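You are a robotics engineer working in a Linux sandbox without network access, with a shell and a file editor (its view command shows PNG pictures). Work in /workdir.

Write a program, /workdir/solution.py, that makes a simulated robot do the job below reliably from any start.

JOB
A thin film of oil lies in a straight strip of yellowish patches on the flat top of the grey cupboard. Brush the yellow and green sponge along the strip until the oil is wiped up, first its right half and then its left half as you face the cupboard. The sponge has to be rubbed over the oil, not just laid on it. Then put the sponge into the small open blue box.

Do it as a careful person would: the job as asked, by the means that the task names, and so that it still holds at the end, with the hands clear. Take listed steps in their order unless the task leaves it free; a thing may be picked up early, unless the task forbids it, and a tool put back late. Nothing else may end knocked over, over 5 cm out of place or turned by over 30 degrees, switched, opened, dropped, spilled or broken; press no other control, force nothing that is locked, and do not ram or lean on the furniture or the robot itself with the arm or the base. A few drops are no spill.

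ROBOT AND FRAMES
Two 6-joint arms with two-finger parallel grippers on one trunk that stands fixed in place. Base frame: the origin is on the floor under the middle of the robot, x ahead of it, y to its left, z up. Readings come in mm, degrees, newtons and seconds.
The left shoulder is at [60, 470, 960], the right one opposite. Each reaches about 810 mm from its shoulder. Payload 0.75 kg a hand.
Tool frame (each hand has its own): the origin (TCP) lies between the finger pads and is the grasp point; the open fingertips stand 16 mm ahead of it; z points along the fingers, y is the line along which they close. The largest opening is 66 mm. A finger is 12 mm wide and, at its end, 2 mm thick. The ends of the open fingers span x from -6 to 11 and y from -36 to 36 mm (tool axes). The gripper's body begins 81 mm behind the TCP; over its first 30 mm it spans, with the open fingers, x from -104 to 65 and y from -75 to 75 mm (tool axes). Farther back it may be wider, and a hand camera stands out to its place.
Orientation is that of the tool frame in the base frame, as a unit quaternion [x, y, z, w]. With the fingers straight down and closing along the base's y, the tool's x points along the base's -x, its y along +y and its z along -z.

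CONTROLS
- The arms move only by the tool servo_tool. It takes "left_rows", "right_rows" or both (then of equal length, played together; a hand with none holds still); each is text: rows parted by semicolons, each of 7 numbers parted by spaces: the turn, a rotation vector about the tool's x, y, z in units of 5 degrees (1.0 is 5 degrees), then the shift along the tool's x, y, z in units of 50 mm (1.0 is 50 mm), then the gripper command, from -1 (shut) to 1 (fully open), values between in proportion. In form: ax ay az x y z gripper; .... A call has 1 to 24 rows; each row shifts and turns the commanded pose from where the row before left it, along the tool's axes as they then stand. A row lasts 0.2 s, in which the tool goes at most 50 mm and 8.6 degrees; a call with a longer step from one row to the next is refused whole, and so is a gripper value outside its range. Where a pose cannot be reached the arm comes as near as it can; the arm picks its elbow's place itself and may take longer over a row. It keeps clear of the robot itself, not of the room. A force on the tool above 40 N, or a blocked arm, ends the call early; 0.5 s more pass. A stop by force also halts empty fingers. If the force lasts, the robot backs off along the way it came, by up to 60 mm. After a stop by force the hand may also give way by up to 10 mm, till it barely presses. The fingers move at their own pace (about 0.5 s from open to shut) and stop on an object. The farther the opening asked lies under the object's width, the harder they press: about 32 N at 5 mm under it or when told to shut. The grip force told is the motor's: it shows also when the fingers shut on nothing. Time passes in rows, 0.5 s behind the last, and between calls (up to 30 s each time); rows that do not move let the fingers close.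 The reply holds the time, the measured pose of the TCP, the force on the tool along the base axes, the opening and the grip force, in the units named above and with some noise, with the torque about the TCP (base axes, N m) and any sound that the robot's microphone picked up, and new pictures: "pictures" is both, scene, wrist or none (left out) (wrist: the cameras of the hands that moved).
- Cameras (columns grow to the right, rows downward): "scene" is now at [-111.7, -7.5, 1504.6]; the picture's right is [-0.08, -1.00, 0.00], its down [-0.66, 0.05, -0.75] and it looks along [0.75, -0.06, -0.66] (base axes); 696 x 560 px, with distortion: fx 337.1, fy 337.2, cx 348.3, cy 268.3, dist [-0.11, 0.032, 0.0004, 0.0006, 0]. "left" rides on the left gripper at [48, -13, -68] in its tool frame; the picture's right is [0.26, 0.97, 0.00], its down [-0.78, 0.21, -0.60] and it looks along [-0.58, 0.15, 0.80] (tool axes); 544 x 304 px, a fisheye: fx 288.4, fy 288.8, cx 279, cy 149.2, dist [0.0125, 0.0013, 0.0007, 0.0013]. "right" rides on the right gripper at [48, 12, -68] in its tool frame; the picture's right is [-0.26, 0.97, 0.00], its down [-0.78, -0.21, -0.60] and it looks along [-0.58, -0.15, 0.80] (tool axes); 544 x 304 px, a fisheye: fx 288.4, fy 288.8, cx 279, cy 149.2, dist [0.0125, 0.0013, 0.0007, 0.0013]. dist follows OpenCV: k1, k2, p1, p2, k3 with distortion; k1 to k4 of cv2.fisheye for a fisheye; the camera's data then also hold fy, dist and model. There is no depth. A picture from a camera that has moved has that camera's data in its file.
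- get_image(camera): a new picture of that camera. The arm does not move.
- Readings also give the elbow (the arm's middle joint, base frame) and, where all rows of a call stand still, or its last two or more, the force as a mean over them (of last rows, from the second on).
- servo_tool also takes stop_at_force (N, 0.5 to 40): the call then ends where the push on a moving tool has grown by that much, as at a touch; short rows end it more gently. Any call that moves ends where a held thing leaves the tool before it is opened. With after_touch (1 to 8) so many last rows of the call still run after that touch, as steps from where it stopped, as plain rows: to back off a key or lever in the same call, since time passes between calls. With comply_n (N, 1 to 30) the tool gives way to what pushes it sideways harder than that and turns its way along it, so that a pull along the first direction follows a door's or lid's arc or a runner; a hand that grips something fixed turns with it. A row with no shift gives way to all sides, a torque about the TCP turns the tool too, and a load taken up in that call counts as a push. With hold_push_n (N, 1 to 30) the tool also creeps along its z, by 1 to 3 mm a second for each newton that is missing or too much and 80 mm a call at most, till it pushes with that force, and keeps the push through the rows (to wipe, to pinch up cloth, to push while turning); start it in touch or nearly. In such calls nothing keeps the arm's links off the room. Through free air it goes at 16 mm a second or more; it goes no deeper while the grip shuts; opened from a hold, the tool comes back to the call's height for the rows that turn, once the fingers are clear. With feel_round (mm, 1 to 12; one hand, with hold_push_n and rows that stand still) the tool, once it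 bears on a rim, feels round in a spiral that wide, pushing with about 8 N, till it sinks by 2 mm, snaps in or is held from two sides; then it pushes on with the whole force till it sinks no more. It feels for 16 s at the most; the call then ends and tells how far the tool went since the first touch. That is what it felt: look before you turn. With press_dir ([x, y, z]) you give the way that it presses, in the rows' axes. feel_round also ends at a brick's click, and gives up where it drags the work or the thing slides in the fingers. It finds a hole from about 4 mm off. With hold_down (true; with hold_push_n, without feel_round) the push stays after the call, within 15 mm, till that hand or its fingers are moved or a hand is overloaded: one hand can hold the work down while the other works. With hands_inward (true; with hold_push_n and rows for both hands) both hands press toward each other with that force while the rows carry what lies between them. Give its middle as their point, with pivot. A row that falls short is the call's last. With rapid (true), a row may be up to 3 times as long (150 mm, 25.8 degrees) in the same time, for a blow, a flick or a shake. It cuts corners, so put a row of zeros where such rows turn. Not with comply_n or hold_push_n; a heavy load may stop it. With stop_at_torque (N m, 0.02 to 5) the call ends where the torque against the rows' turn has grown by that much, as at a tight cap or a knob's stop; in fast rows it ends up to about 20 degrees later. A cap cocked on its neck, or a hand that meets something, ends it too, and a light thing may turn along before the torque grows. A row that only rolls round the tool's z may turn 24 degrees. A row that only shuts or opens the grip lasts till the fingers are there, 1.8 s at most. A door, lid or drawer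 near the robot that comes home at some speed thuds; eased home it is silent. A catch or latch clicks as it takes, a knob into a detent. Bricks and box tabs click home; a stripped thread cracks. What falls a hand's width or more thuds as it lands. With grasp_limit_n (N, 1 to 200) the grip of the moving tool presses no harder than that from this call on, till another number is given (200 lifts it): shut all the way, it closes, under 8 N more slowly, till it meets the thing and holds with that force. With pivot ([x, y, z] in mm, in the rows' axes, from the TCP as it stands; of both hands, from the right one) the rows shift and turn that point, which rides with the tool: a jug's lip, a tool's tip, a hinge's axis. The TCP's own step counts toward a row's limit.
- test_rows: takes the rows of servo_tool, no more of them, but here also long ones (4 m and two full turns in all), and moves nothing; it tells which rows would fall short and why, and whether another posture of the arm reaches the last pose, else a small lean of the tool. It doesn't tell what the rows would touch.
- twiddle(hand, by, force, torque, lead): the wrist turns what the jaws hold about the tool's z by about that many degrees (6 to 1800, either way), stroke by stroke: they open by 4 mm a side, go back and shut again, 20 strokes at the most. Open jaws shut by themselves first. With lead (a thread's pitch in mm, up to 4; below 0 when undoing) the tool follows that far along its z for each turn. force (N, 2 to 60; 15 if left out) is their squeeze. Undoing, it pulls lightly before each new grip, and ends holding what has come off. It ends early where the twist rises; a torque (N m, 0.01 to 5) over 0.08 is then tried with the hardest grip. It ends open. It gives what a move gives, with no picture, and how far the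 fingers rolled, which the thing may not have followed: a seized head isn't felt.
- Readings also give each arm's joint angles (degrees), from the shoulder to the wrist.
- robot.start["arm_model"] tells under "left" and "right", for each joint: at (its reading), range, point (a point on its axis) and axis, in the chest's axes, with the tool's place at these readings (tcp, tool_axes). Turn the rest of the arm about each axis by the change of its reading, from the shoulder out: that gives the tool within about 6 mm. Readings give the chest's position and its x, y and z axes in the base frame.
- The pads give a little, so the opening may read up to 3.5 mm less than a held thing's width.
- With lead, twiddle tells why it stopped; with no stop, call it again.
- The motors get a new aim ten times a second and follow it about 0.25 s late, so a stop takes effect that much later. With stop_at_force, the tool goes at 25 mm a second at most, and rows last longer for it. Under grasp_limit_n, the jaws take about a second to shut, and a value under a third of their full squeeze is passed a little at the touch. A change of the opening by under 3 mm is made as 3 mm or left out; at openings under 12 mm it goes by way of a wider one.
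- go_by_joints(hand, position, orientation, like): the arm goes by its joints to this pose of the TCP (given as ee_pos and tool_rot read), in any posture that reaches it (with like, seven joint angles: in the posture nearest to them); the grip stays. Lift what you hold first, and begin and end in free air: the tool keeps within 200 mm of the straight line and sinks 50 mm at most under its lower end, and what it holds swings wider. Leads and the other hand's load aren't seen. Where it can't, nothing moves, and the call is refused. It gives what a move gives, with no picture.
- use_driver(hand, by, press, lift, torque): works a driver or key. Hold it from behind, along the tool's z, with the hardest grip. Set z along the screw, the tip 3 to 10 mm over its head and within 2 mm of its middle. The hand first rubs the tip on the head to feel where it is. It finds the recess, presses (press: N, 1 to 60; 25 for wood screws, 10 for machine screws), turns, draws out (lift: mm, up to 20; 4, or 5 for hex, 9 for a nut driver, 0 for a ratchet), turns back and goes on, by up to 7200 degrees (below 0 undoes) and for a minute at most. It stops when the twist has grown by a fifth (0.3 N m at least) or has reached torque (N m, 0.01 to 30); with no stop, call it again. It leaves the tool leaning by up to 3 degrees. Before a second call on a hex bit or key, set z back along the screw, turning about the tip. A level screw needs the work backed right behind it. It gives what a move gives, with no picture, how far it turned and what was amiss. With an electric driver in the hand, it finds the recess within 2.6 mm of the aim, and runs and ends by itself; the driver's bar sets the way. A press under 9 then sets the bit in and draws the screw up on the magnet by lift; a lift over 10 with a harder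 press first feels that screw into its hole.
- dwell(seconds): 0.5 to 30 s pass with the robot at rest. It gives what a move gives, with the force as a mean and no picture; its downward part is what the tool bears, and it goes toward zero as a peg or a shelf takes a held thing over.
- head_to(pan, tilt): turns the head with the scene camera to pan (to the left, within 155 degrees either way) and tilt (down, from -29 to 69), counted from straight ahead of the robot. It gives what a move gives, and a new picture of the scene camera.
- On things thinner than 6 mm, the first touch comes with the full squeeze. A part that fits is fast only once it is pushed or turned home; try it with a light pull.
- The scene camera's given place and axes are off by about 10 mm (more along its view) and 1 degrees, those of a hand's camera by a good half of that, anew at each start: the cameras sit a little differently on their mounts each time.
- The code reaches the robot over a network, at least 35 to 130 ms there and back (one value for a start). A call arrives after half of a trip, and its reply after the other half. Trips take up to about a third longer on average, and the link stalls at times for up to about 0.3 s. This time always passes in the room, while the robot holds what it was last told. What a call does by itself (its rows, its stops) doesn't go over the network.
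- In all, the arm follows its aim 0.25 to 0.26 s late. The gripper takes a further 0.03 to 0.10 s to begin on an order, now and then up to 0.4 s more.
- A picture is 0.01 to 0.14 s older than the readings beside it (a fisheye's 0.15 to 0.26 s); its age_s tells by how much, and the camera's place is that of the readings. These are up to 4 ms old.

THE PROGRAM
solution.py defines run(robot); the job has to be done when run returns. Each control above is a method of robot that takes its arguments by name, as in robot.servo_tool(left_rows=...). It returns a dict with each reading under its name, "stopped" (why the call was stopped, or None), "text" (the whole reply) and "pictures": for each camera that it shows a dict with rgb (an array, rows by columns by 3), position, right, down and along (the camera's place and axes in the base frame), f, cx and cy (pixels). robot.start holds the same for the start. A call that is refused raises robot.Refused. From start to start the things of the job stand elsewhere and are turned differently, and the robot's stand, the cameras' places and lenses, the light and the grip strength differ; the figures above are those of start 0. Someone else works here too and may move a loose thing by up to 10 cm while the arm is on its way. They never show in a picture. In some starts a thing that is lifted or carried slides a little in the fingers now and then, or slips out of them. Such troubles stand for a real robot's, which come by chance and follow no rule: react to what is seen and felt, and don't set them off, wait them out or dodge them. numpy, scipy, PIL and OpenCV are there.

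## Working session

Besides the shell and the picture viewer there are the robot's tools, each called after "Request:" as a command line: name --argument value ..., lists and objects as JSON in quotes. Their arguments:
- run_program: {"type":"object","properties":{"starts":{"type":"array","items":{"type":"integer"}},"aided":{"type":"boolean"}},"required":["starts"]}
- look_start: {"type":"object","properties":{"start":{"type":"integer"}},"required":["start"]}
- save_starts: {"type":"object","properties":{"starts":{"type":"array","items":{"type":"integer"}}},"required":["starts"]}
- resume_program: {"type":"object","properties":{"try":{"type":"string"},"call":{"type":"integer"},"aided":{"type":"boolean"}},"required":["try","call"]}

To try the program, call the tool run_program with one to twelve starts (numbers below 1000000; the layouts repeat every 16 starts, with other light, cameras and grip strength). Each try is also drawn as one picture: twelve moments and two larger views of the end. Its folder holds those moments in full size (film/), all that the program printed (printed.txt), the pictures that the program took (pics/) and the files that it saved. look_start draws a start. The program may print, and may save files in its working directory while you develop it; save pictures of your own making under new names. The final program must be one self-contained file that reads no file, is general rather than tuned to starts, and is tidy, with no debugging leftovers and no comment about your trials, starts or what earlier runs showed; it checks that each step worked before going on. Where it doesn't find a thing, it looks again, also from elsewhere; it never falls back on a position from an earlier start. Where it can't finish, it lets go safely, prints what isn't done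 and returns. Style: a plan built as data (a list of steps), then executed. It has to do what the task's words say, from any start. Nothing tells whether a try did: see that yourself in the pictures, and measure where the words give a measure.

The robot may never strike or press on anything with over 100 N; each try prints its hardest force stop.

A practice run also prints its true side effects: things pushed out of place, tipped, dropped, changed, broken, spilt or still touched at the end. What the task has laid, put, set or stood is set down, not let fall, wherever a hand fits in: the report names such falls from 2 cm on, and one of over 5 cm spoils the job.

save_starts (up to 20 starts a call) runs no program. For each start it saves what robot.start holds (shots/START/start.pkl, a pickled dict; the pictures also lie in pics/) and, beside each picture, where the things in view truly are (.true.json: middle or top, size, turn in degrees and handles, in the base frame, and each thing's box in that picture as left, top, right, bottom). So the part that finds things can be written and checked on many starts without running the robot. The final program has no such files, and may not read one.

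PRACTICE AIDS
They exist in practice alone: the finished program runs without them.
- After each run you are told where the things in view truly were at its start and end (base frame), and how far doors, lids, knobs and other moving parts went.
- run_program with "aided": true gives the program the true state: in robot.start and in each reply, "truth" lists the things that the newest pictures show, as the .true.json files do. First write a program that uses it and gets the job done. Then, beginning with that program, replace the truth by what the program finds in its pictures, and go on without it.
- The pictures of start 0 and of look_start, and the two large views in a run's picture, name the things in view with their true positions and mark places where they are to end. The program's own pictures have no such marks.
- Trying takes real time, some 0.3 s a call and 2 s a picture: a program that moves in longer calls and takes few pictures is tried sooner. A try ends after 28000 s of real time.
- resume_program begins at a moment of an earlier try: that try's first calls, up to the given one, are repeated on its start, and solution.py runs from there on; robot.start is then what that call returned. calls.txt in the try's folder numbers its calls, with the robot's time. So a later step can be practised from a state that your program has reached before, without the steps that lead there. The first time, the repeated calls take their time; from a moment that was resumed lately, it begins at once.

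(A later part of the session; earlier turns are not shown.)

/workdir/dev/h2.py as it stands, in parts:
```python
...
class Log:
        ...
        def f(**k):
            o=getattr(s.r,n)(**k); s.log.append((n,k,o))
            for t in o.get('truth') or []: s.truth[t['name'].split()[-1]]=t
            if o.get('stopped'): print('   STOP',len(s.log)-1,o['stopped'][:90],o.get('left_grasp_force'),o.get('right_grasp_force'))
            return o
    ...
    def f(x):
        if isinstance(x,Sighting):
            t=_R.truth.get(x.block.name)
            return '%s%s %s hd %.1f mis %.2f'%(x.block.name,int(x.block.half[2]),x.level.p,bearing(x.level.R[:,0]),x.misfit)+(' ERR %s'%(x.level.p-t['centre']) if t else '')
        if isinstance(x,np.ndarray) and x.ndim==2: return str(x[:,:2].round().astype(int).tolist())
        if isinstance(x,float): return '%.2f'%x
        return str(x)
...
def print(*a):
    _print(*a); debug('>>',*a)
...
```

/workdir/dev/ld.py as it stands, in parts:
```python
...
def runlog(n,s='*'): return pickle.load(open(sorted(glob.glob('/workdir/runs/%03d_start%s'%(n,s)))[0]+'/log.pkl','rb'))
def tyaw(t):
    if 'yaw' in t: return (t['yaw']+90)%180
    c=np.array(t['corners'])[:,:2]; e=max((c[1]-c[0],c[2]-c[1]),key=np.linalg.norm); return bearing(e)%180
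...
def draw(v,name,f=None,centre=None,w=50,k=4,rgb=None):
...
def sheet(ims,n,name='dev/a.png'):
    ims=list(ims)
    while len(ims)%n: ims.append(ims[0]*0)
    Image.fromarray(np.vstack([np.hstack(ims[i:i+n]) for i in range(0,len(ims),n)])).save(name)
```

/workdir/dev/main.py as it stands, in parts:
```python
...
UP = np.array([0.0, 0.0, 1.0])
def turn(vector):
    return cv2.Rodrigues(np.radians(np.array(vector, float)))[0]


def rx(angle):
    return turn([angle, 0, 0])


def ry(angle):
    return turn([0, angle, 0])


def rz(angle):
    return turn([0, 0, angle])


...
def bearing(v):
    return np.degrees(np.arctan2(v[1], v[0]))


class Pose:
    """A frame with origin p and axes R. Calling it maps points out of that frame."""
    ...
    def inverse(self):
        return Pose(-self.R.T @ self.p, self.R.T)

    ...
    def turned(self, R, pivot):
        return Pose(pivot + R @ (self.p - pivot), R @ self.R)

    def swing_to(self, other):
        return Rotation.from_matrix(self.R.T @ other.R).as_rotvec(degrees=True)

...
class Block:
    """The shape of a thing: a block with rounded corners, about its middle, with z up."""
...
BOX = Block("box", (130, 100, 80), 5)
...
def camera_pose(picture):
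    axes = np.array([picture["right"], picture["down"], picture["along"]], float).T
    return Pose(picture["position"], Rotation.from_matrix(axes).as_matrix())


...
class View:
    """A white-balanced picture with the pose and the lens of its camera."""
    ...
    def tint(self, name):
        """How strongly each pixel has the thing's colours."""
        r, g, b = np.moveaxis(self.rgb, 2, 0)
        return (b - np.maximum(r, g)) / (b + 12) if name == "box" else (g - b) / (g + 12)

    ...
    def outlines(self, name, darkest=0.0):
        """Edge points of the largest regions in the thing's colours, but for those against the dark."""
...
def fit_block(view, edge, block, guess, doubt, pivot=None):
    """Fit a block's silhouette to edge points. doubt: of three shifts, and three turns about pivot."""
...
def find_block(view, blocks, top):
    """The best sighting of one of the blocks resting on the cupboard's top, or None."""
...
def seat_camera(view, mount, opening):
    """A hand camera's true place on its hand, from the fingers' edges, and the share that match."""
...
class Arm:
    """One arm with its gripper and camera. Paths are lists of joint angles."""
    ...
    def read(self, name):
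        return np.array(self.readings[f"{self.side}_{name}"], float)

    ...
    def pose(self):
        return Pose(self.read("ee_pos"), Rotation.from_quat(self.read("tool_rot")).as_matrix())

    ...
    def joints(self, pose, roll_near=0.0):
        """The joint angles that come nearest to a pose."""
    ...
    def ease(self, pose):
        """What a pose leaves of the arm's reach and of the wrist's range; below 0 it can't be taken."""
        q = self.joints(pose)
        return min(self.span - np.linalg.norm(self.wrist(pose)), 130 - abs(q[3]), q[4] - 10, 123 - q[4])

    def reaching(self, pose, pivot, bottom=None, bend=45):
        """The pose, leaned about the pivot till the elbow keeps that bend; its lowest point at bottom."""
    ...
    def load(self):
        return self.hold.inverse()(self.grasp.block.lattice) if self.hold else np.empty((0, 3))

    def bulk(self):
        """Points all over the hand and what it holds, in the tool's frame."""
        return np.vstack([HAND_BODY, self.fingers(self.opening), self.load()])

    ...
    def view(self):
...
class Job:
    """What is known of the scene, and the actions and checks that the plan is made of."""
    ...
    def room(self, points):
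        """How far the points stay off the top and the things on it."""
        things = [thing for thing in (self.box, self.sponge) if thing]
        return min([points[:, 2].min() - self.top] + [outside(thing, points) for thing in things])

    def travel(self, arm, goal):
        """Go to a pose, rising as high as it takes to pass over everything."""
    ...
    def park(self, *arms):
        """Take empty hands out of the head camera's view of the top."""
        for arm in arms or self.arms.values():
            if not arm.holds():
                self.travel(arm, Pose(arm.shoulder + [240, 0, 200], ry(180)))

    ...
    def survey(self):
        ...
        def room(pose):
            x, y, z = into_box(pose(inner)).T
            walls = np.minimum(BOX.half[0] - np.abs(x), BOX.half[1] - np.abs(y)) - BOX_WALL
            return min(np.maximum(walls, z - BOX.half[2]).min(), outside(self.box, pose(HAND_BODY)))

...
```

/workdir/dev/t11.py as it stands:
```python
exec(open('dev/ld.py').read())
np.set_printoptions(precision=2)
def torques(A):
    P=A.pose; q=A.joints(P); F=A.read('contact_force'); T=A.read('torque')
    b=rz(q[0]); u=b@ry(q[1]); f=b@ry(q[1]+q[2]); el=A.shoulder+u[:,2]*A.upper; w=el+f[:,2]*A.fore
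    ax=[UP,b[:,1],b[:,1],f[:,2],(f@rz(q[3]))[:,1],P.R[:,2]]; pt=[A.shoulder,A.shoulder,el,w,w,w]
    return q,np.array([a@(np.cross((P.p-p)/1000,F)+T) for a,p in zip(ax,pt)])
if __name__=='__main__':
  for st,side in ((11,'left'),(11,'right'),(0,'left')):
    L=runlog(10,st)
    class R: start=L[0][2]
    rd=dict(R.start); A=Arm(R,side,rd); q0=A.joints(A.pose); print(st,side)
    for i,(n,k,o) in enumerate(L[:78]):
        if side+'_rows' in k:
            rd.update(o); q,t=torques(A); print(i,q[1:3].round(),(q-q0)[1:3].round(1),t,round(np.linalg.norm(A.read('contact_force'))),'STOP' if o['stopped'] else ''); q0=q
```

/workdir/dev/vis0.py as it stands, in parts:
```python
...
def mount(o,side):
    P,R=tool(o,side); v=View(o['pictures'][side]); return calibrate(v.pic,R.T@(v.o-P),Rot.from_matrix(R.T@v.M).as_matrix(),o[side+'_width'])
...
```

View /workdir/dev/a.png

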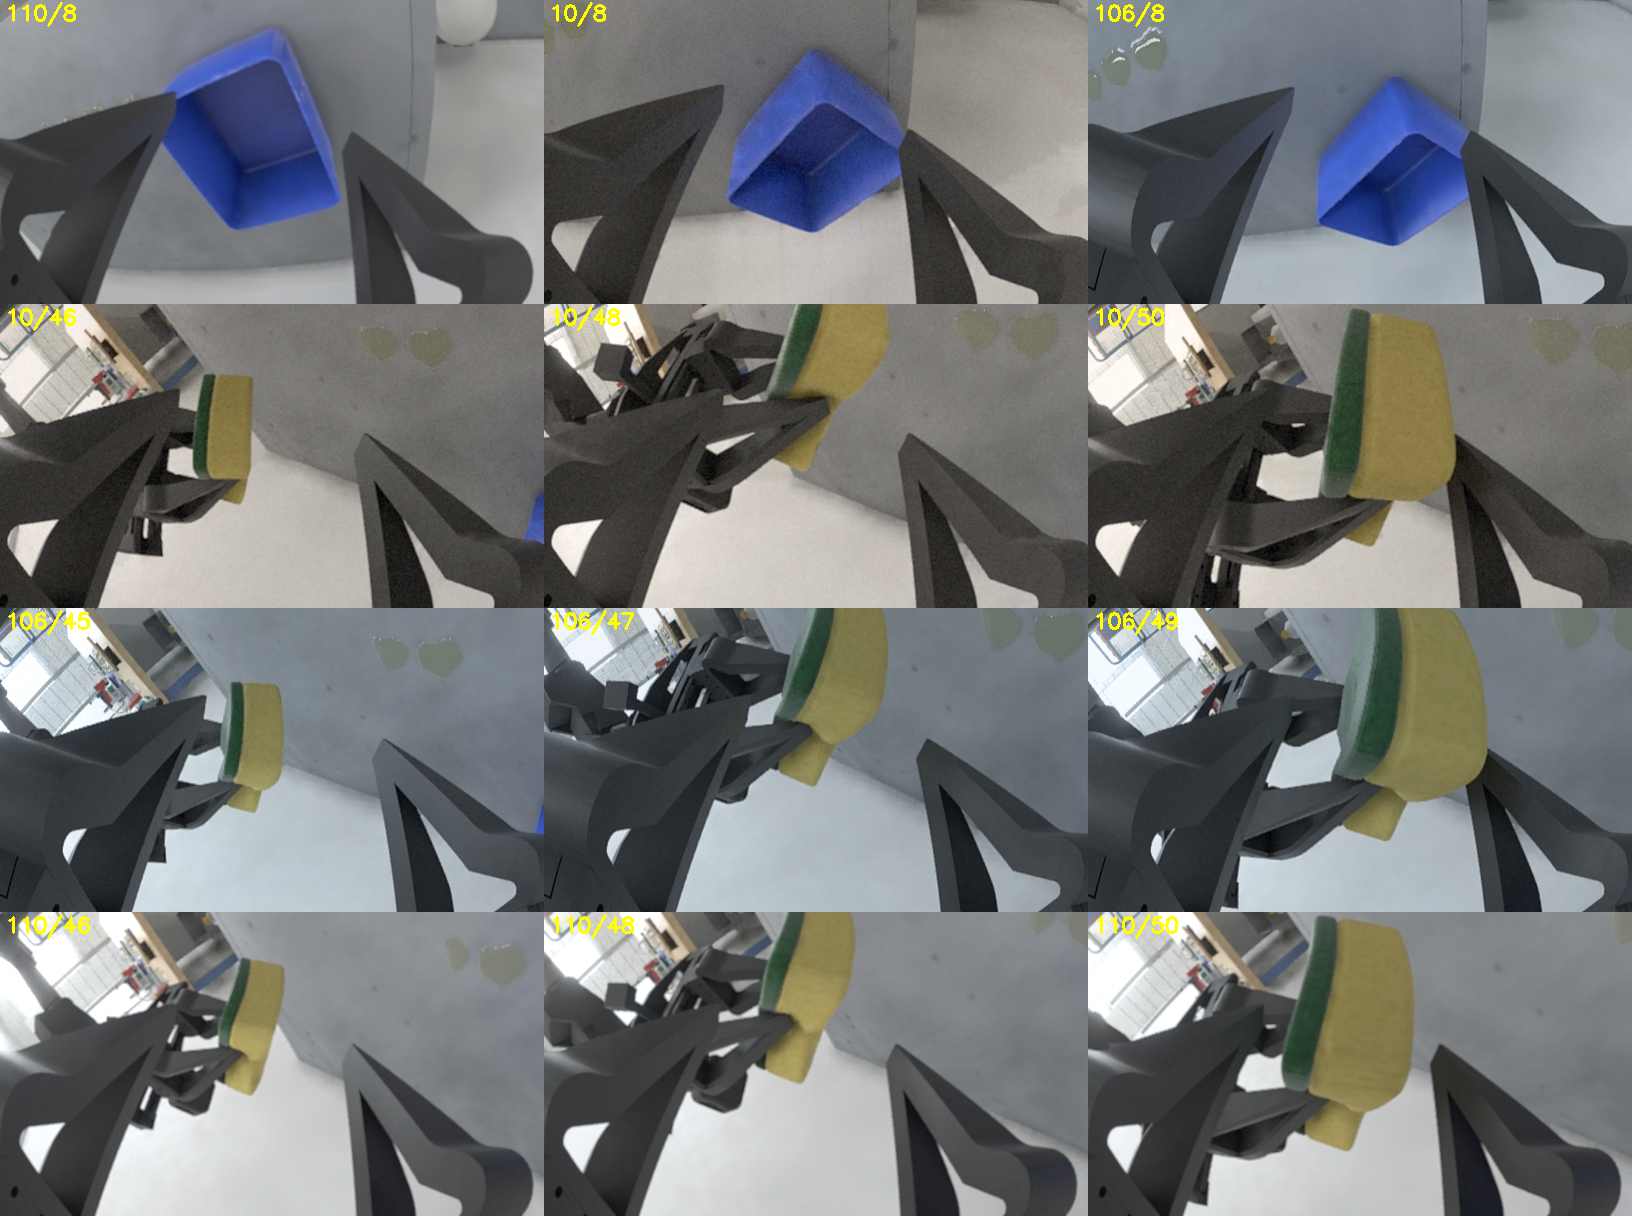

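```bash
cd /workdir; cat dev/t12.py; python3 - <<'E'
exec(open('dev/ld.py').read())
ims=[]
for s,i in ((110,8),(109,7),(107,7),(105,8),(103,7),(106,8)):
    L=runlog(15,s); p=L[i][2]['pictures']['left']; v=View(p,camera_pose(p)); t=v.tint('box')
    im=cv2.applyColorMap(np.clip(t*320,0,255).astype(np.uint8),cv2.COLORMAP_TURBO)[...,::-1].copy()
    for e in v.outlines('box'):
        for u in e: cv2.circle(im,tuple(u.round().astype(int).tolist()),1,(255,255,255),-1)
    for k in range(9): im[-12:,k*40:k*40+40]=cv2.applyColorMap(np.uint8([[min(k*32,255)]]),cv2.COLORMAP_TURBO)[0,0,::-1]
    ims.append(im)
sheet(ims,3)
E
```

```text
exec(open('dev/t11.py').read().split("if __name__")[0])
def track(L,side):
    class R: start=L[0][2]
    rd=dict(R.start); A=Arm(R,side,rd); A.span+=5.9; C=A.pose; qc0=A.joints(C)
    for i,(n,k,o) in enumerate(L):
        if side+'_rows' in k:
            rd.update(o); hist=[A.joints(C)]
            for row in k[side+'_rows'].split(';'):
                r=np.array(row.split(),float); C=C@Pose(r[3:6]*50,turn(r[:3]*5)); hist.append(A.joints(C))
            if o['stopped']: C=A.pose
            q,t=torques(A); qc=A.joints(C)
            yield i,q,hist[-1]-hist[max(-4,-len(hist))],qc-q,np.array([t[1]-t[4],t[2]-t[4]]),o
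if __name__=='__main__':
  for st,side in ((11,'left'),(11,'right'),(0,'left'),(0,'right')):
    print(st,side)
    for i,q,d,off,t,o in track(runlog(10,st)[:78],side):
        print(i,q[1:3].round(),'d',d[1:3].round(1),'off',off,'tau',t,'STOP' if o['stopped'] else '')
```

View /workdir/dev/a.png

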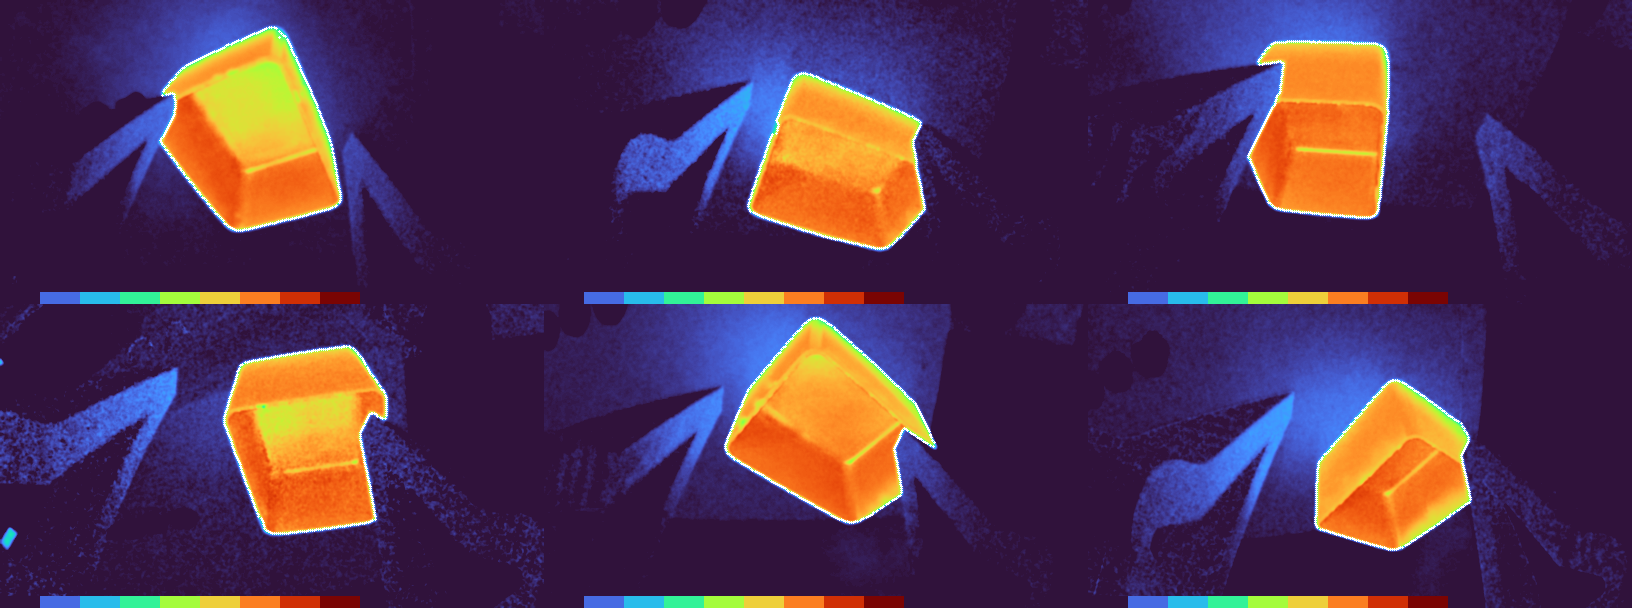

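```bash
cd /workdir; cat > dev/t16.py <<'E'
exec(open('dev/ld.py').read())
debug=lambda *a:None
class R: pass
def armat(L,side,i):
    R.start=L[0][2]; rd=dict(R.start); A=Arm(R,side,rd)
    j=[k for k in range(1,5) if side in (L[k][2].get('pictures') or {})][0]
    A.mount,m=seat_camera(View(L[j][2]['pictures'][side],Pose()),A.given_mount,A.read('width'))
    for n,k,o in L[1:i+1]: rd.update({a:b for a,b in o.items() if a.startswith(side)})
    return A,View(L[i][2]['pictures'][side],A.pose@A.mount)
if __name__=='__main__':
  ims=[]
  for d in sorted(glob.glob('runs/015_start*')):
    L=pickle.load(open(d+'/log.pkl','rb'))
    i=[k for k in range(5,12) if 'left' in (L[k][2].get('pictures') or {})][0]
    A,v=armat(L,'left',i); t=[t for t in L[i][2]['truth'] if 'box' in t['name']][0]
    p=[L[k][2]['pictures']['scene'] for k in range(4,i) if 'scene' in (L[k][2].get('pictures') or {})][0]
    seen=find_block(View(p,camera_pose(p)),[BOX],900); print(d)
    for nm,g,dark in (('seen',seen.level,0),('seen',seen.level,.55),('true',Pose(t['centre'],seen.level.R),0),('true',Pose(t['centre'],seen.level.R),.55)):
        e=next(v.outlines('box',dark)); f=fit_block(v,e,BOX,g,[500,500,8,3,3,30],A.pose.p)
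        print('  ',nm,dark,f.level.p-t['centre'],f.level.swing_to(f.pose),'%.2f'%f.misfit)
    ims.append(draw(v,'box',f,f.pose.p,w=130,k=2))
  sheet(ims[:6],3)
E
python3 dev/t16.py
```

```text
runs/015_start10
   seen 0 [0.6 1.8 1.7] [ 7.6 -1.4  1.9] 0.55
   seen 0.55 [-0.8  1.8  3. ] [ 7.7 -1.5  2.2] 0.31
   true 0 [0.6 1.8 1.7] [ 7.6 -1.4  1.9] 0.55
   true 0.55 [-0.8  1.8  3. ] [ 7.7 -1.5  2.2] 0.31
runs/015_start101
   seen 0 [1.  2.1 3. ] [-3.   2.6  0.4] 0.46
   seen 0.55 [1.  2.1 3. ] [-3.   2.6  0.4] 0.46
   true 0 [1.  2.1 3. ] [-3.   2.6  0.4] 0.46
   true 0.55 [1.  2.1 3. ] [-3.   2.6  0.4] 0.46
runs/015_start102
   seen 0 [ 3.5 -3.8  2.6] [ 0.2 -0.5 -1.2] 0.54
   seen 0.55 [ 3.5 -3.8  2.6] [ 0.2 -0.5 -1.2] 0.54
   true 0 [ 3.5 -3.8  2.6] [ 0.2 -0.5 -1.2] 0.54
   true 0.55 [ 3.5 -3.8  2.6] [ 0.2 -0.5 -1.2] 0.54
runs/015_start103
   seen 0 [-2.1  5.1  0.5] [1.3 2.3 0.3] 0.86
   seen 0.55 [-2.5  5.5  0.5] [1.1 2.3 0.3] 0.44
   true 0 [-2.1  5.1  0.5] [1.3 2.3 0.3] 0.86
   true 0.55 [-2.5  5.5  0.5] [1.1 2.3 0.3] 0.44
runs/015_start104
   seen 0 [1.2 0.1 0.7] [-0.8  1.9  1.2] 0.41
   seen 0.55 [1.2 0.1 0.7] [-0.8  1.9  1.2] 0.41
   true 0 [1.2 0.1 0.7] [-0.8  1.9  1.2] 0.41
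   true 0.55 [1.2 0.1 0.7] [-0.8  1.9  1.2] 0.41
runs/015_start105
   seen 0 [5.4 4.3 0.9] [ 1.   3.7 -0.3] 0.96
   seen 0.55 [5.5 3.9 1.4] [1.  3.9 0. ] 0.42
   true 0 [5.4 4.3 0.9] [ 1.   3.7 -0.3] 0.96
   true 0.55 [5.5 3.9 1.4] [1.  3.9 0. ] 0.42
runs/015_start106
   seen 0 [-0.2 -3.4 -0.2] [ 7.  -0.7  4.7] 0.66
   seen 0.55 [ 1.  -5.5  0.6] [ 7.1 -1.2  5. ] 0.30
   true 0 [-0.2 -3.4 -0.2] [ 7.  -0.7  4.7] 0.66
   true 0.55 [ 1.  -5.5  0.7] [ 7.1 -1.2  5. ] 0.30
runs/015_start107
   seen 0 [ 3.8  5.  -0.3] [ 0.9  1.6 -8.4] 1.02
   seen 0.55 [ 4.2 -3.9  7.1] [ 4.2  2.8 -6.6] 0.72
   true 0 [ 3.8  5.  -0.3] [ 0.9  1.6 -8.4] 1.02
   true 0.55 [ 4.2 -3.9  7.1] [ 4.2  2.8 -6.6] 0.72
runs/015_start108
   seen 0 [ 1.  -1.3  0.4] [-0.1  1.9  0.6] 0.55
   seen 0.55 [2.  1.7 1.8] [-1.5  2.2  0.1] 0.53
   true 0 [ 1.  -1.3  0.4] [-0.1  1.9  0.6] 0.55
   true 0.55 [ 1.5 -1.4  0.9] [-0.   2.2  0.5] 0.47
runs/015_start109
   seen 0 [-5.2  2.4 -5.5] [-3.7 -1.9 -2.8] 0.99
   seen 0.55 [-4.8 -0.1 -5.1] [-3.3 -2.7 -2.3] 0.60
   true 0 [-5.2  2.4 -5.5] [-3.7 -1.9 -2.8] 0.99
   true 0.55 [-6.3  2.9 -5.7] [-4.1 -1.9 -2.8] 0.60
runs/015_start110
   seen 0 [ 3.4 16.5  2.9] [-6.1  2.4  1.3] 1.40
   seen 0.55 [ 3.6 16.6  3. ] [-6.1  2.4  1.2] 1.21
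   true 0 [-1.9 -3.5  0.9] [ 1.1 -0.7  3.7] 0.70
   true 0.55 [-1.8 -3.3  1.1] [ 1.  -0.7  3.6] 0.41
runs/015_start12
   seen 0 [ 1.6 -0.6  1. ] [-0.   2.  -0.3] 0.49
   seen 0.55 [ 1.6 -0.7  1.1] [-0.   2.  -0.3] 0.49
   true 0 [ 1.6 -0.6  1. ] [-0.   2.  -0.3] 0.49
   true 0.55 [ 1.6 -0.7  1.1] [-0.   2.  -0.3] 0.49
```

View /workdir/dev/a.png

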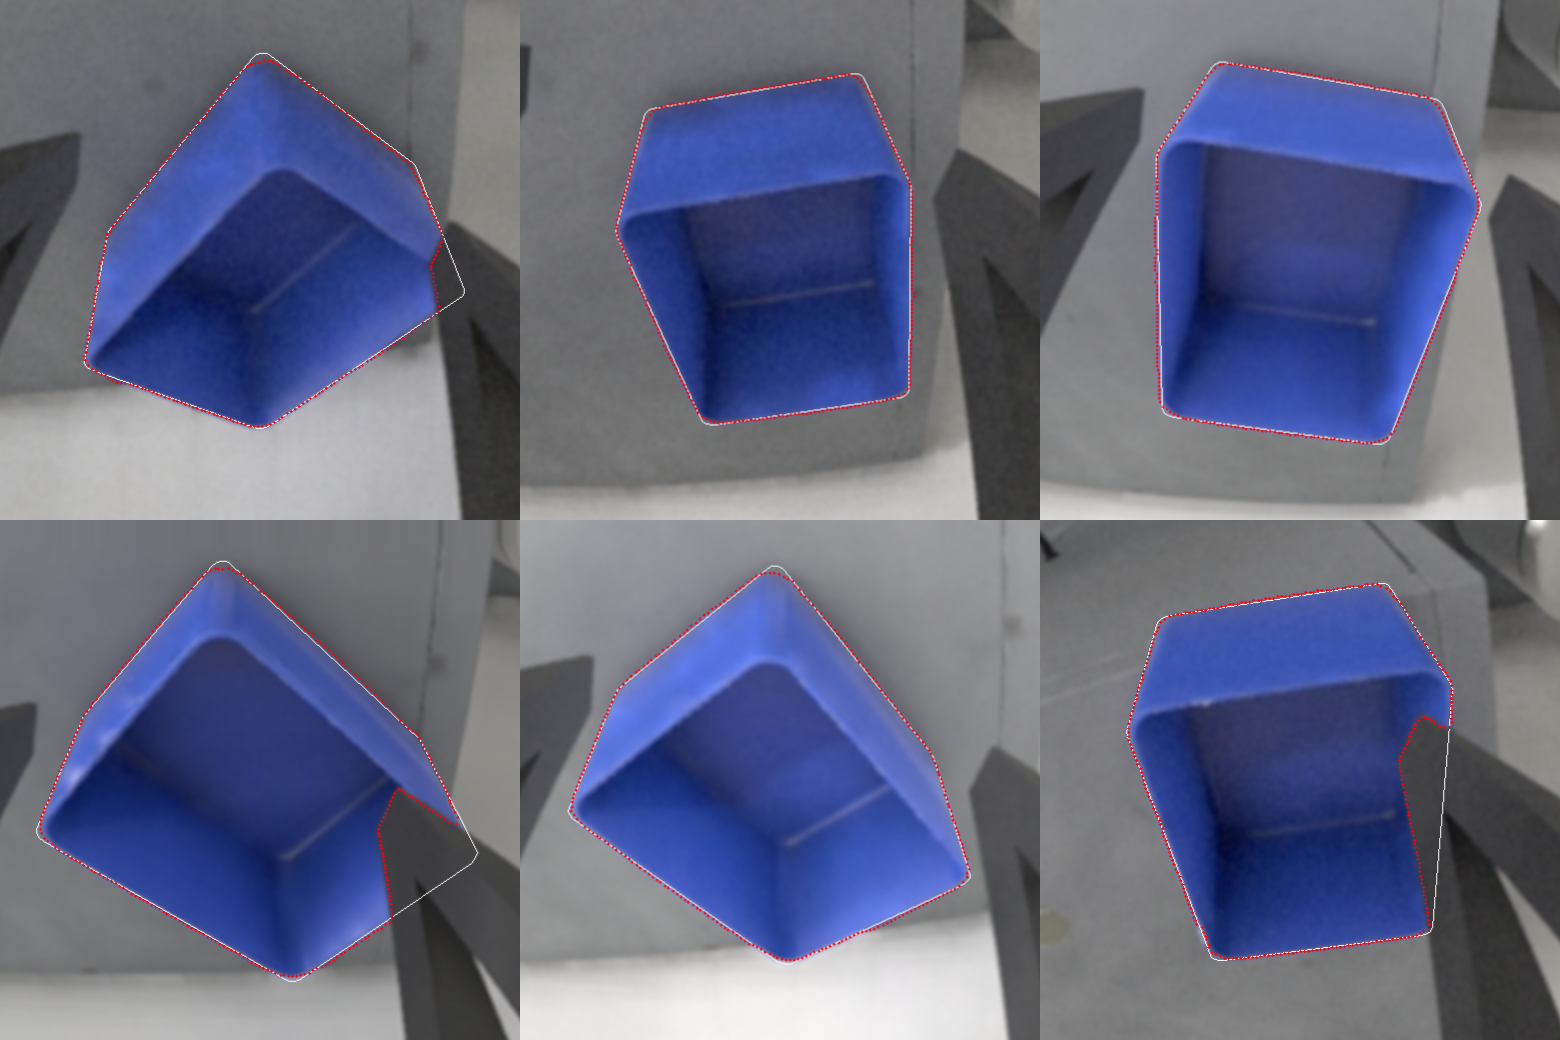

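```bash
cd /workdir; cat > dev/e9.py <<'E'
def exp(r):
    J=Job(r); J.survey(); A=J.arms['left']; T=J.box.level.p
    for yaw,tilt,roll in ((0,0,0),(40,0,0),(80,0,0),(130,0,0),(165,20,0),(-40,0,0),(-80,0,0),(-130,0,0),(0,25,0),(0,50,0),(0,20,25),(0,20,-25),(0,75,0)):
        R=rz(bearing(T-A.shoulder))@rx(roll)@ry(180-tilt)@rz(yaw)
        P=A.reaching(Pose(T-R@A.mount(UP*290),R),T)
        if J.room(P(A.bulk()))<25 or A.ease(P)<0: print('skip',yaw,tilt,roll); continue
        try: J.travel(A,P); A.view()
        except Setback as s: print(s)
    J.park()
E
cat dev/main.py dev/h2.py dev/e9.py > solution.py
```

```text
(no output)
```

Request:
run_program --starts '[10,11,1,4,5,9]' --aided true

```text
start 10: the program ran to its end; ended at 62 s after 36 calls; force stops 0; side effects: sponge was laid on the spill, not wiped over it; picture: runs/016_start10/film.png
truly, at the start (base frame, mm): sponge middle [535.0, -201.0, 916.0]; sample box middle [619.0, 274.0, 940.0], turned -137.0 degrees
truly, at the end (base frame, mm): sponge middle [535.0, -201.0, 916.0]; sample box middle [619.0, 274.0, 940.0], turned -137.0 degrees
skip 0 50 0
skip 0 75 0

start 11: the program ran to its end; ended at 55 s after 33 calls; force stops 0; side effects: sponge was laid on the spill, not wiped over it; picture: runs/016_start11/film.png
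truly, at the start (base frame, mm): sponge middle [523.0, -118.0, 916.0]; sample box middle [641.0, 233.0, 940.0], turned 91.0 degrees
truly, at the end (base frame, mm): sponge middle [523.0, -118.0, 916.0]; sample box middle [641.0, 233.0, 940.0], turned 91.0 degrees
skip -130 0 0
skip 0 50 0
skip 0 75 0

start 1: the program ran to its end; ended at 62 s after 38 calls; force stops 0; side effects: sponge was laid on the spill, not wiped over it; picture: runs/016_start1/film.png
truly, at the start (base frame, mm): sponge middle [470.0, -263.0, 916.0]; sample box middle [471.0, 248.0, 940.0], turned -143.0 degrees
truly, at the end (base frame, mm): sponge middle [470.0, -263.0, 916.0]; sample box middle [471.0, 248.0, 940.0], turned -143.0 degrees
skip 0 75 0

start 4: the program ran to its end; ended at 63 s after 38 calls; force stops 0; side effects: sponge was laid on the spill, not wiped over it; picture: runs/016_start4/film.png
truly, at the start (base frame, mm): sponge middle [408.0, -291.0, 916.0]; sample box middle [428.0, 302.0, 940.0], turned 79.0 degrees
truly, at the end (base frame, mm): sponge middle [408.0, -291.0, 916.0]; sample box middle [428.0, 302.0, 940.0], turned 79.0 degrees
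skip 0 75 0

start 5: the program ran to its end; ended at 58 s after 37 calls; force stops 0; side effects: sponge was laid on the spill, not wiped over it; picture: runs/016_start5/film.png
truly, at the start (base frame, mm): sponge middle [370.0, -142.0, 916.0]; sample box middle [470.0, 331.0, 940.0], turned -88.0 degrees
truly, at the end (base frame, mm): sponge middle [370.0, -142.0, 916.0]; sample box middle [470.0, 331.0, 940.0], turned -88.0 degrees
skip 0 75 0

start 9: the program ran to its end; ended at 64 s after 38 calls; force stops 0; side effects: sponge was laid on the spill, not wiped over it; picture: runs/016_start9/film.png
truly, at the start (base frame, mm): sponge middle [422.0, -240.0, 916.0]; sample box middle [408.0, 276.0, 940.0], turned -97.0 degrees
truly, at the end (base frame, mm): sponge middle [422.0, -240.0, 916.0]; sample box middle [408.0, 276.0, 940.0], turned -97.0 degrees
skip 0 75 0
```

```bash
cd /workdir; cat > dev/t17.py <<'E'
exec(open('dev/t16.py').read().split("if __name__")[0])
def data(n,s):
    L=runlog(n,s); out=[]
    for i,(nm,k,o) in enumerate(L):
        if i<4 or 'left' not in (o.get('pictures') or {}): continue
        A,v=armat(L,'left',i); t=[t for t in o['truth'] if 'box' in t['name']][0]
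        out.append((A,A.pose,v,next(v.outlines('box',.55)),Pose(t['centre'],rz(tyaw(t)))))
    return out
def best(v,e,B,T,P):
    fs=[]
    for d in ((0,0,0),(5,0,0),(-5,0,0),(0,5,0),(0,-5,0)):
        fs.append(fit_block(v,e,B,T.turned(turn(d),P.p),[500,500,500,30,30,30],P.p))
    return min(fs,key=lambda f:f.misfit)
if __name__=='__main__':
  D={s:data(16,s) for s in (10,11,1,4,5,9)}
  for size,r in (((130,100,80),5),((130,100,80),7),((130,100,80),9),((130,100,80),11),((131,101,80),9),((129,99,80),7),((130,100,79),8),((130,100,81),8)):
    B=Block('box',size,r); print(size,r,np.mean([fit_block(v,e,B,T,[500,500,500,30,30,30],P.p).misfit for s in (1,4,5,9) for A,P,v,e,T in D[s]]).round(3))
  B=Block('box',(130,100,80),8)
  for s in D:
    print(s)
    for A,P,v,e,T in D[s]:
        f=best(v,e,B,T,P); true=T@f.pose.inverse()@P
        print('  q',A.joints(P).round(),'tool rot',P.swing_to(true),'base rot',P.R@P.swing_to(true),'tool d',P.inverse()(true.p),'base d',true.p-P.p,'%.2f'%f.misfit)
E
python3 dev/t17.py
```

```text
(130, 100, 80) 5 0.42
(130, 100, 80) 7 0.401
(130, 100, 80) 9 0.421
(130, 100, 80) 11 0.468
(131, 101, 80) 9 0.393
(129, 99, 80) 7 0.422
(130, 100, 79) 8 0.378
(130, 100, 81) 8 0.438
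10
  q [-23.  34.  47.   0.  96.  -3.] tool rot [-5.9 -4.7  2.6] base rot [ 4.1 -6.5 -2.3] tool d [-3.6 -0.4  4. ] base d [ 3.5 -1.7 -3.8] 0.29
  q [-23.  30.  47.   1.  97.  -4.] tool rot [-6.2 -4.5  1.8] base rot [ 4.6 -6.3 -1.2] tool d [-1.  -3.5  2. ] base d [ 0.  -3.7 -1.9] 0.51
  q [-13.  31.  46.  -1.  97.  45.] tool rot [-7.3 -0.9  1.8] base rot [ 3.2 -6.8 -1.2] tool d [ 6.7 -2.1  8.1] base d [-4.3  4.3 -8.8] 0.55
  q [-6. 33. 45. -3. 87. 93.] tool rot [-1.2  5.3  3.3] base rot [ 5.6 -2.2 -1.8] tool d [-0.2  4.2 -2.2] base d [ 3.5 -0.7  3.2] 0.45
  q [ -5.  29.  53.  -9.  67. 145.] tool rot [3.2 4.1 5.4] base rot [ 6.8 -2.6 -1.7] tool d [-2.3  7.6 -1.1] base d [ 0.6 -7.3  3.3] 0.35
  q [-11.  32.  45.  -5.  65. 173.] tool rot [4.1 1.3 5. ] base rot [ 6.1 -2.2 -1.3] tool d [2.4 8.9 2.4] base d [ 2.3 -9.2  1. ] 0.26
  q [-32.  30.  51.   3.  85. -52.] tool rot [ 0.5 -6.   4.9] base rot [ 2.7 -6.2 -3.9] tool d [-0.1  2.  -6.6] base d [-2.2  2.4  6.1] 0.28
  q [-34.  32.  48.   7.  73. -96.] tool rot [ 4.8 -6.6  6.2] base rot [ 5.6 -8.1 -2.9] tool d [13.1  2.  -2.3] base d [ -8.7 -10.4   0.2] 0.39
  q [ -27.   35.   40.    5.   70. -138.] tool rot [ 5.3 -1.7  4.9] base rot [ 5.4 -5.  -1.2] tool d [ 8.9  3.4 -1.7] base d [-1.4 -9.   3.2] 0.41
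  q [-24.   8.  90.   3.  58.  -6.] tool rot [-14.5  -0.7  -0.7] base rot [11.9 -4.9  6.7] tool d [-45.7 -44.4  27.9] base d [ 35.6 -59.5  -6.2] 0.19
  q [-43.  19.  80.  32.  74. -27.] tool rot [-3.1 -6.7  4.9] base rot [ 2.9 -5.9 -6. ] tool d [ -9.4  -3.8 -13.1] base d [  0.9 -10.9  12.4] 0.20
  q [ -4.  15.  80. -30.  72.  16.] tool rot [-9.9  0.1  1.8] base rot [ 9.6 -2.5  1.5] tool d [ -1.6 -16.5  12.4] base d [ -1.1 -20.4  -3.1] 0.22
11
  q [-26.  35.  46.   1.  89.  -3.] tool rot [-1.4 -3.  -7.9] base rot [-1.1 -2.9  8. ] tool d [ 3.6 -5.8  3.6] base d [-5.1 -4.1 -4.1] 0.59
  q [-26.  27.  53.   1.  88.  -4.] tool rot [-1.6 -3.2 -7.7] base rot [-1.3 -2.9  7.8] tool d [ 5.6 -7.   3.3] base d [-7.  -4.7 -4.5] 0.55
  q [-15.  30.  49.  -2.  90.  47.] tool rot [-0.5 -1.3 -7.1] base rot [-2.2 -0.5  6.9] tool d [ 0.5  2.9 -1.6] base d [2.  2.  1.9] 0.51
  q [-7. 33. 46. -5. 80. 94.] tool rot [-2.  -1.3 -8.3] base rot [-4.4 -0.6  7.4] tool d [ 1.6 -1.2  2.2] base d [-0.   1.4 -2.6] 0.49
  q [ -8.  35.  42.  -9.  68. 144.] tool rot [-2.  -0.2 -8.1] base rot [-6.   0.8  5.7] tool d [ 1.7 -1.6  0.3] base d [ 0.9  2.1 -0.4] 0.50
  q [-14.  32.  46.  -6.  60. 173.] tool rot [-0.5  0.2 -7.7] base rot [-5.3  1.8  5.3] tool d [3.3 3.5 0.2] base d [ 2.  -3.4  2.7] 0.52
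  q [-35.  32.  47.   4.  83. -53.] tool rot [-0.  -2.5 -7.9] base rot [-1.6 -1.4  8. ] tool d [ 7.  -4.8  2.1] base d [-4.4 -7.1 -2.7] 0.48
  q [-38.  30.  53.  10.  65. -98.] tool rot [ 0.7 -0.1 -8. ] base rot [-4.4  1.   6.7] tool d [ 4.1 -2.1 -2. ] base d [-1.6 -4.1  2.5] 0.50
  q [-26.  12.  83.   2.  60.  -6.] tool rot [ 1.2 -1.4 -6.8] base rot [-4.2  0.2  5.7] tool d [ 2.3  3.5 -6.4] base d [-3.2  5.1  4.9] 0.25
  q [-44.  23.  73.  31.  75. -24.] tool rot [ 0.1 -3.2 -7.9] base rot [-4.8 -4.6  5.3] tool d [10.5 -7.7 -3.2] base d [-12.7  -2.3  -3.9] 0.22
  q [ -7.  20.  72. -29.  75.  15.] tool rot [ 1.3 -0.9 -6.6] base rot [-2.6  2.8  5.6] tool d [ 1.3  9.2 -5.7] base d [ 1.  10.8  0.6] 0.51
1
  q [-29.  16.  71.  -0.  93.  -3.] tool rot [ 0.7 -0.9 -3.4] base rot [-1.  -0.5  3.4] tool d [ 1.  -3.2  1. ] base d [-2.3 -2.4 -1. ] 0.35
  q [-32.  10.  70.   0.  99.  -5.] tool rot [ 1.2 -0.1 -3.7] base rot [-1.1  0.5  3.6] tool d [-0.9 -3.5  0.1] base d [-0.8 -3.5 -0.1] 0.40
  q [-20.  14.  66.   0. 101.  48.] tool rot [-0.1 -2.6 -3.1] base rot [-2.4 -1.1  3.1] tool d [ 2.8 -3.9  2.8] base d [-4.7  1.2 -2.8] 0.51
  q [-13.  29.  44.   0. 106.  95.] tool rot [-0.1 -1.7 -2.9] base rot [-1.7  0.4  2.9] tool d [ 0.5  1.4 -2.1] base d [1.4 0.  2.1] 0.31
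  q [-13.  26.  51.  -4.  87. 144.] tool rot [-2.3 -0.8 -4.3] base rot [-3.5  0.4  3.4] tool d [-0.6 -2.8 -1.6] base d [-1.9  2.5  0.8] 0.36
  q [-20.  22.  53.  -4.  79. 173.] tool rot [-1.5 -0.2 -3.7] base rot [-2.7  1.2  2.7] tool d [-0.2  1.  -1. ] base d [-0.8 -0.7  0.9] 0.53
  q [-42.  23.  54.   0. 103. -54.] tool rot [ 0.8  2.1 -3.5] base rot [-1.2  1.9  3.5] tool d [-2.6 -1.5 -1.5] base d [ 2.9 -0.9  1.5] 0.37
  q [-44.  29.  45.   2.  97. -96.] tool rot [ 0.   2.6 -3.2] base rot [-2.5  1.8  2.7] tool d [-3.7  2.5 -1.9] base d [0.  4.6 1.6] 0.34
  q [ -38.   25.   50.    4.   82. -140.] tool rot [-0.6  0.9 -3.4] base rot [-2.1  1.   2.7] tool d [-2.   2.9  1.2] base d [-2.6  1.  -2.5] 0.37
  q [-36. -17. 113.   4.  60.  -9.] tool rot [ 0.7 -1.  -5.1] base rot [-3.   0.4  4.4] tool d [ 3.5 -4.5  1.2] base d [-4.5 -2.8 -2.6] 0.51
  q [-42. -29. 147.  39.  18. -47.] tool rot [-2.   0.4 -6.3] base rot [-2.9  2.   5.6] tool d [ 3.  -8.2 -4.7] base d [-8.7 -4.7  0.7] 0.32
  q [-61.  -3. 104.  32.  77. -36.] tool rot [ 2.5 -0.7 -2.9] base rot [-3.6  0.3  1.4] tool d [7.1 5.3 4.8] base d [-0.8  9.2 -4. ] 0.23
  q [ -4.  -8. 104. -31.  75.  25.] tool rot [ 0.9 -2.6 -3.5] base rot [-2.3 -0.   3.8] tool d [ 2.9 -0.2  0.4] base d [-2.7  0.5 -1.2] 0.55
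4
  q [-30.  -1.  91.   0.  90.  -5.] tool rot [-3.1  2.2  3.6] base rot [ 3.8  0.8 -3.6] tool d [2.3 6.7 3.6] base d [ 0.8  7.1 -3.6] 0.47
  q [-32.  -3.  84.   0.  99.  -7.] tool rot [-3.6  1.7  3.4] base rot [ 3.9  0.  -3.4] tool d [3.7 6.2 4.8] base d [-0.7  7.2 -4.7] 0.48
  q [-15.  -0.  81.  -0.  99.  50.] tool rot [1.8 3.6 3.7] base rot [ 2.5  3.1 -3.7] tool d [3.4 5.1 0.5] base d [ 3.2  5.2 -0.6] 0.39
  q [ -7.  15.  64.   0. 101.  98.] tool rot [4.1 1.2 3.4] base rot [ 2.2  3.6 -3.3] tool d [2.3 0.9 0.7] base d [ 1.5  2.  -0.7] 0.59
  q [ -9.  26.  49.  -3.  96. 146.] tool rot [ 4.  -2.6  4.2] base rot [ 3.2  3.8 -4. ] tool d [3.6 0.4 2.7] base d [ 3.9  0.9 -2.3] 0.30
  q [-16.  20.  55.  -3.  86. 173.] tool rot [ 2.2 -3.2  3.8] base rot [ 3.7  2.3 -3.1] tool d [-2.2 -3.8  4.5] base d [-0.   3.4 -5.3] 0.35
  q [-43.  11.  69.   0. 100. -58.] tool rot [-3.9  0.5  3. ] base rot [ 3.6  1.5 -3. ] tool d [-10.9   6.7   0.7] base d [ 8.8  9.2 -0.7] 0.32
  q [-43.  25.  50.   1. 102. -98.] tool rot [-2.9 -1.3  2.9] base rot [ 2.8  1.6 -2.8] tool d [-14.4  -0.1  -0.7] base d [ 8.4 11.8  0.8] 0.39
  q [ -36.   23.   52.    3.   88. -140.] tool rot [-0.2 -4.4  4.3] base rot [ 5.3  0.8 -3. ] tool d [-5.9 -1.3  5.7] base d [ 1.5  5.2 -6.3] 0.22
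  q [-39. -31. 121.   7.  65. -15.] tool rot [-2.4  1.5  4.7] base rot [ 4.5 -0.4 -3.2] tool d [ 5.1 10.3  9.2] base d [  3.8   9.6 -10.4] 0.47
  q [-61. -48. 153.  43.  40. -61.] tool rot [1.5 1.6 8.6] base rot [ 5.7 -1.  -6.7] tool d [-4.2 29.7  4.1] base d [18.1 24.3  0.4] 0.30
  q [-69. -13. 113.  32.  83. -45.] tool rot [-6.8  1.8  1.8] base rot [ 6.9 -1.8  1.4] tool d [-7.3  0.7  6.5] base d [ 9.2 -1.9 -2.9] 0.74
  q [  4. -21. 113. -31.  82.  28.] tool rot [0.9 4.  4.4] base rot [ 1.3  1.3 -5.7] tool d [5.7 6.2 3.6] base d [-2.3  4.9 -7.4] 0.45
5
  q [-24.  12.  75.   0.  93.  -5.] tool rot [-3.5 -0.8  1.6] base rot [ 3.  -1.9 -1.6] tool d [-1.4 -0.1  1.9] base d [ 1.3 -0.5 -1.9] 0.41
  q [-25.   4.  77.   0.  99.  -7.] tool rot [-3.7 -0.6  1.7] base rot [ 3.3 -1.8 -1.7] tool d [-1.5 -0.5  1.9] base d [ 1.3 -0.9 -1.9] 0.52
  q [-11.   5.  75.  -0. 100.  48.] tool rot [-1.9  2.2  1.7] base rot [ 2.9 -0.4 -1.7] tool d [-1.2  2.5 -0.1] base d [2.8 0.3 0.1] 0.37
  q [ -2.  19.  59.  -0. 102.  96.] tool rot [1.2 2.8 2.4] base rot [ 2.9  0.7 -2.4] tool d [ 0.5  4.7 -1.4] base d [ 4.7 -0.2  1.4] 0.46
  q [ -2.  25.  50.  -3.  93. 146.] tool rot [2.6 0.8 2.3] base rot [ 3.   0.5 -1.7] tool d [ 2.9  2.1 -0.3] base d [ 3.5 -0.3  1.1] 0.35
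  q [ -9.  24.  48.  -3.  88. 173.] tool rot [2.2 0.1 1.7] base rot [ 2.6 -0.4 -0.9] tool d [-0.3 -0.5  0.7] base d [-0.   0.5 -0.8] 0.30
  q [-35.  17.  61.   0. 102. -56.] tool rot [-1.8 -1.8  1.1] base rot [ 2.4 -1.  -1.1] tool d [-5.1 -2.3 -0.4] base d [ 5.6 -0.3  0.4] 0.31
  q [-35.  29.  45.   2. 100. -96.] tool rot [ 2.  -3.7  2.4] base rot [ 2.6 -3.6 -2. ] tool d [3.7 4.9 0.6] base d [-6.  -1.  -1.2] 0.40
  q [ -28.   23.   51.    3.   86. -139.] tool rot [ 2.5 -1.4  2.4] base rot [ 2.8 -2.1 -1.3] tool d [-1.3  1.1  0.4] base d [-1.2  0.7 -1. ] 0.28
  q [-33. -24. 116.   7.  64. -16.] tool rot [-2.7 -2.2  3.5] base rot [ 3.  -3.3 -2.1] tool d [2.4 0.2 3.9] base d [-0.4  0.4 -4.6] 0.57
  q [-46. -40. 151.  45.  30. -60.] tool rot [-0.9 -0.8  3.2] base rot [ 2.6 -1.7 -1.4] tool d [-1.8 -7.5 -4.8] base d [-4.7 -6.3  4.5] 0.30
  q [-59.  -7. 108.  32.  80. -41.] tool rot [-1.6 -2.7  2.4] base rot [ 1.6 -2.4 -2.7] tool d [-5.7  2.6 -1.6] base d [ 4.8 -0.6  4.3] 0.31
  q [  7. -16. 109. -30.  79.  25.] tool rot [-1.2  1.5  2.8] base rot [ 2.1 -0.2 -2.6] tool d [4.6 7.3 1.2] base d [-2.   6.5 -5.5] 0.46
9
  q [-35.   4.  85.   1.  91.  -5.] tool rot [-0.4 -3.  -0.3] base rot [-1.2 -2.8  0.3] tool d [-0.2 -5.9  0.6] base d [-2.7 -5.2 -0.6] 0.56
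  q [-35.  -3.  84.   0.  99.  -6.] tool rot [-1.5 -4.1 -0.4] base rot [-0.7 -4.3  0.4] tool d [ 4.2 -9.1  3.7] base d [-8.  -6.  -3.7] 0.49
  q [-19.  -1.  82.   0.  99.  50.] tool rot [-1.7 -1.1 -0.4] base rot [-0.4 -2.   0.4] tool d [-3.3 -1.4 -1.7] base d [-0.1 -3.6  1.7] 0.35
  q [-10.  14.  65.  -0. 101.  98.] tool rot [-3.1 -0.4 -0.3] base rot [-1.4 -2.8  0.3] tool d [ 1.5 -3.2  1.8] base d [-2.6  2.4 -1.8] 0.49
  q [-13.  28.  45.  -1. 101. 145.] tool rot [-0.6  2.8 -0.5] base rot [ 0.4 -2.8  0.7] tool d [-3.9  0.6 -5.3] base d [-3.9 -1.8  5. ] 0.30
  q [-19.  17.  58.  -3.  85. 173.] tool rot [-0.   2.2 -0. ] base rot [-0.5 -2.1  0.2] tool d [-0.2  2.6 -4. ] base d [-2.  -1.8  4. ] 0.47
  q [-46.  10.  71.  -0. 100. -57.] tool rot [ 1.5 -1.  -0.7] base rot [-1.2 -1.2  0.7] tool d [ 0.5 -7.1 -2. ] base d [ 1. -7.  2.] 0.37
  q [-45.  28.  46.   0. 106. -97.] tool rot [ 3.2  1.6 -0.7] base rot [-3.2 -1.5  0.7] tool d [-0.3  0.2 -3.8] base d [0.  0.4 3.8] 0.49
  q [ -38.   24.   49.    2.   92. -139.] tool rot [ 2.5  1.8 -0. ] base rot [-1.3 -2.8  0.1] tool d [ 2.8  6.1 -3.6] base d [-6.1 -3.6  2.7] 0.32
  q [-42. -31. 121.   7.  66. -15.] tool rot [ 1.8 -4.   0.4] base rot [-3.2 -2.8 -1.1] tool d [ 2.6 -1.6 -1.6] base d [-3.5  0.   0.4] 0.47
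  q [-66. -51. 154.  44.  44. -62.] tool rot [ 0.8 -1.8 -1.3] base rot [-2.2 -0.9  0.2] tool d [  0.4 -16.1  -9.6] base d [-14.3 -10.6   5.8] 0.27
  q [-73. -14. 113.  32.  84. -45.] tool rot [ 1.5 -2.8 -0.4] base rot [-2.6 -1.5 -1.3] tool d [  2.6 -10.6  -3.8] base d [-8.4 -7.7 -2. ] 0.39
  q [  2. -21. 113. -31.  83.  29.] tool rot [-0.3 -1.7  0.5] base rot [-0.4 -1.7  0.4] tool d [ 1.8  4.9 -4.9] base d [-0.   6.9  1.6] 0.43
```

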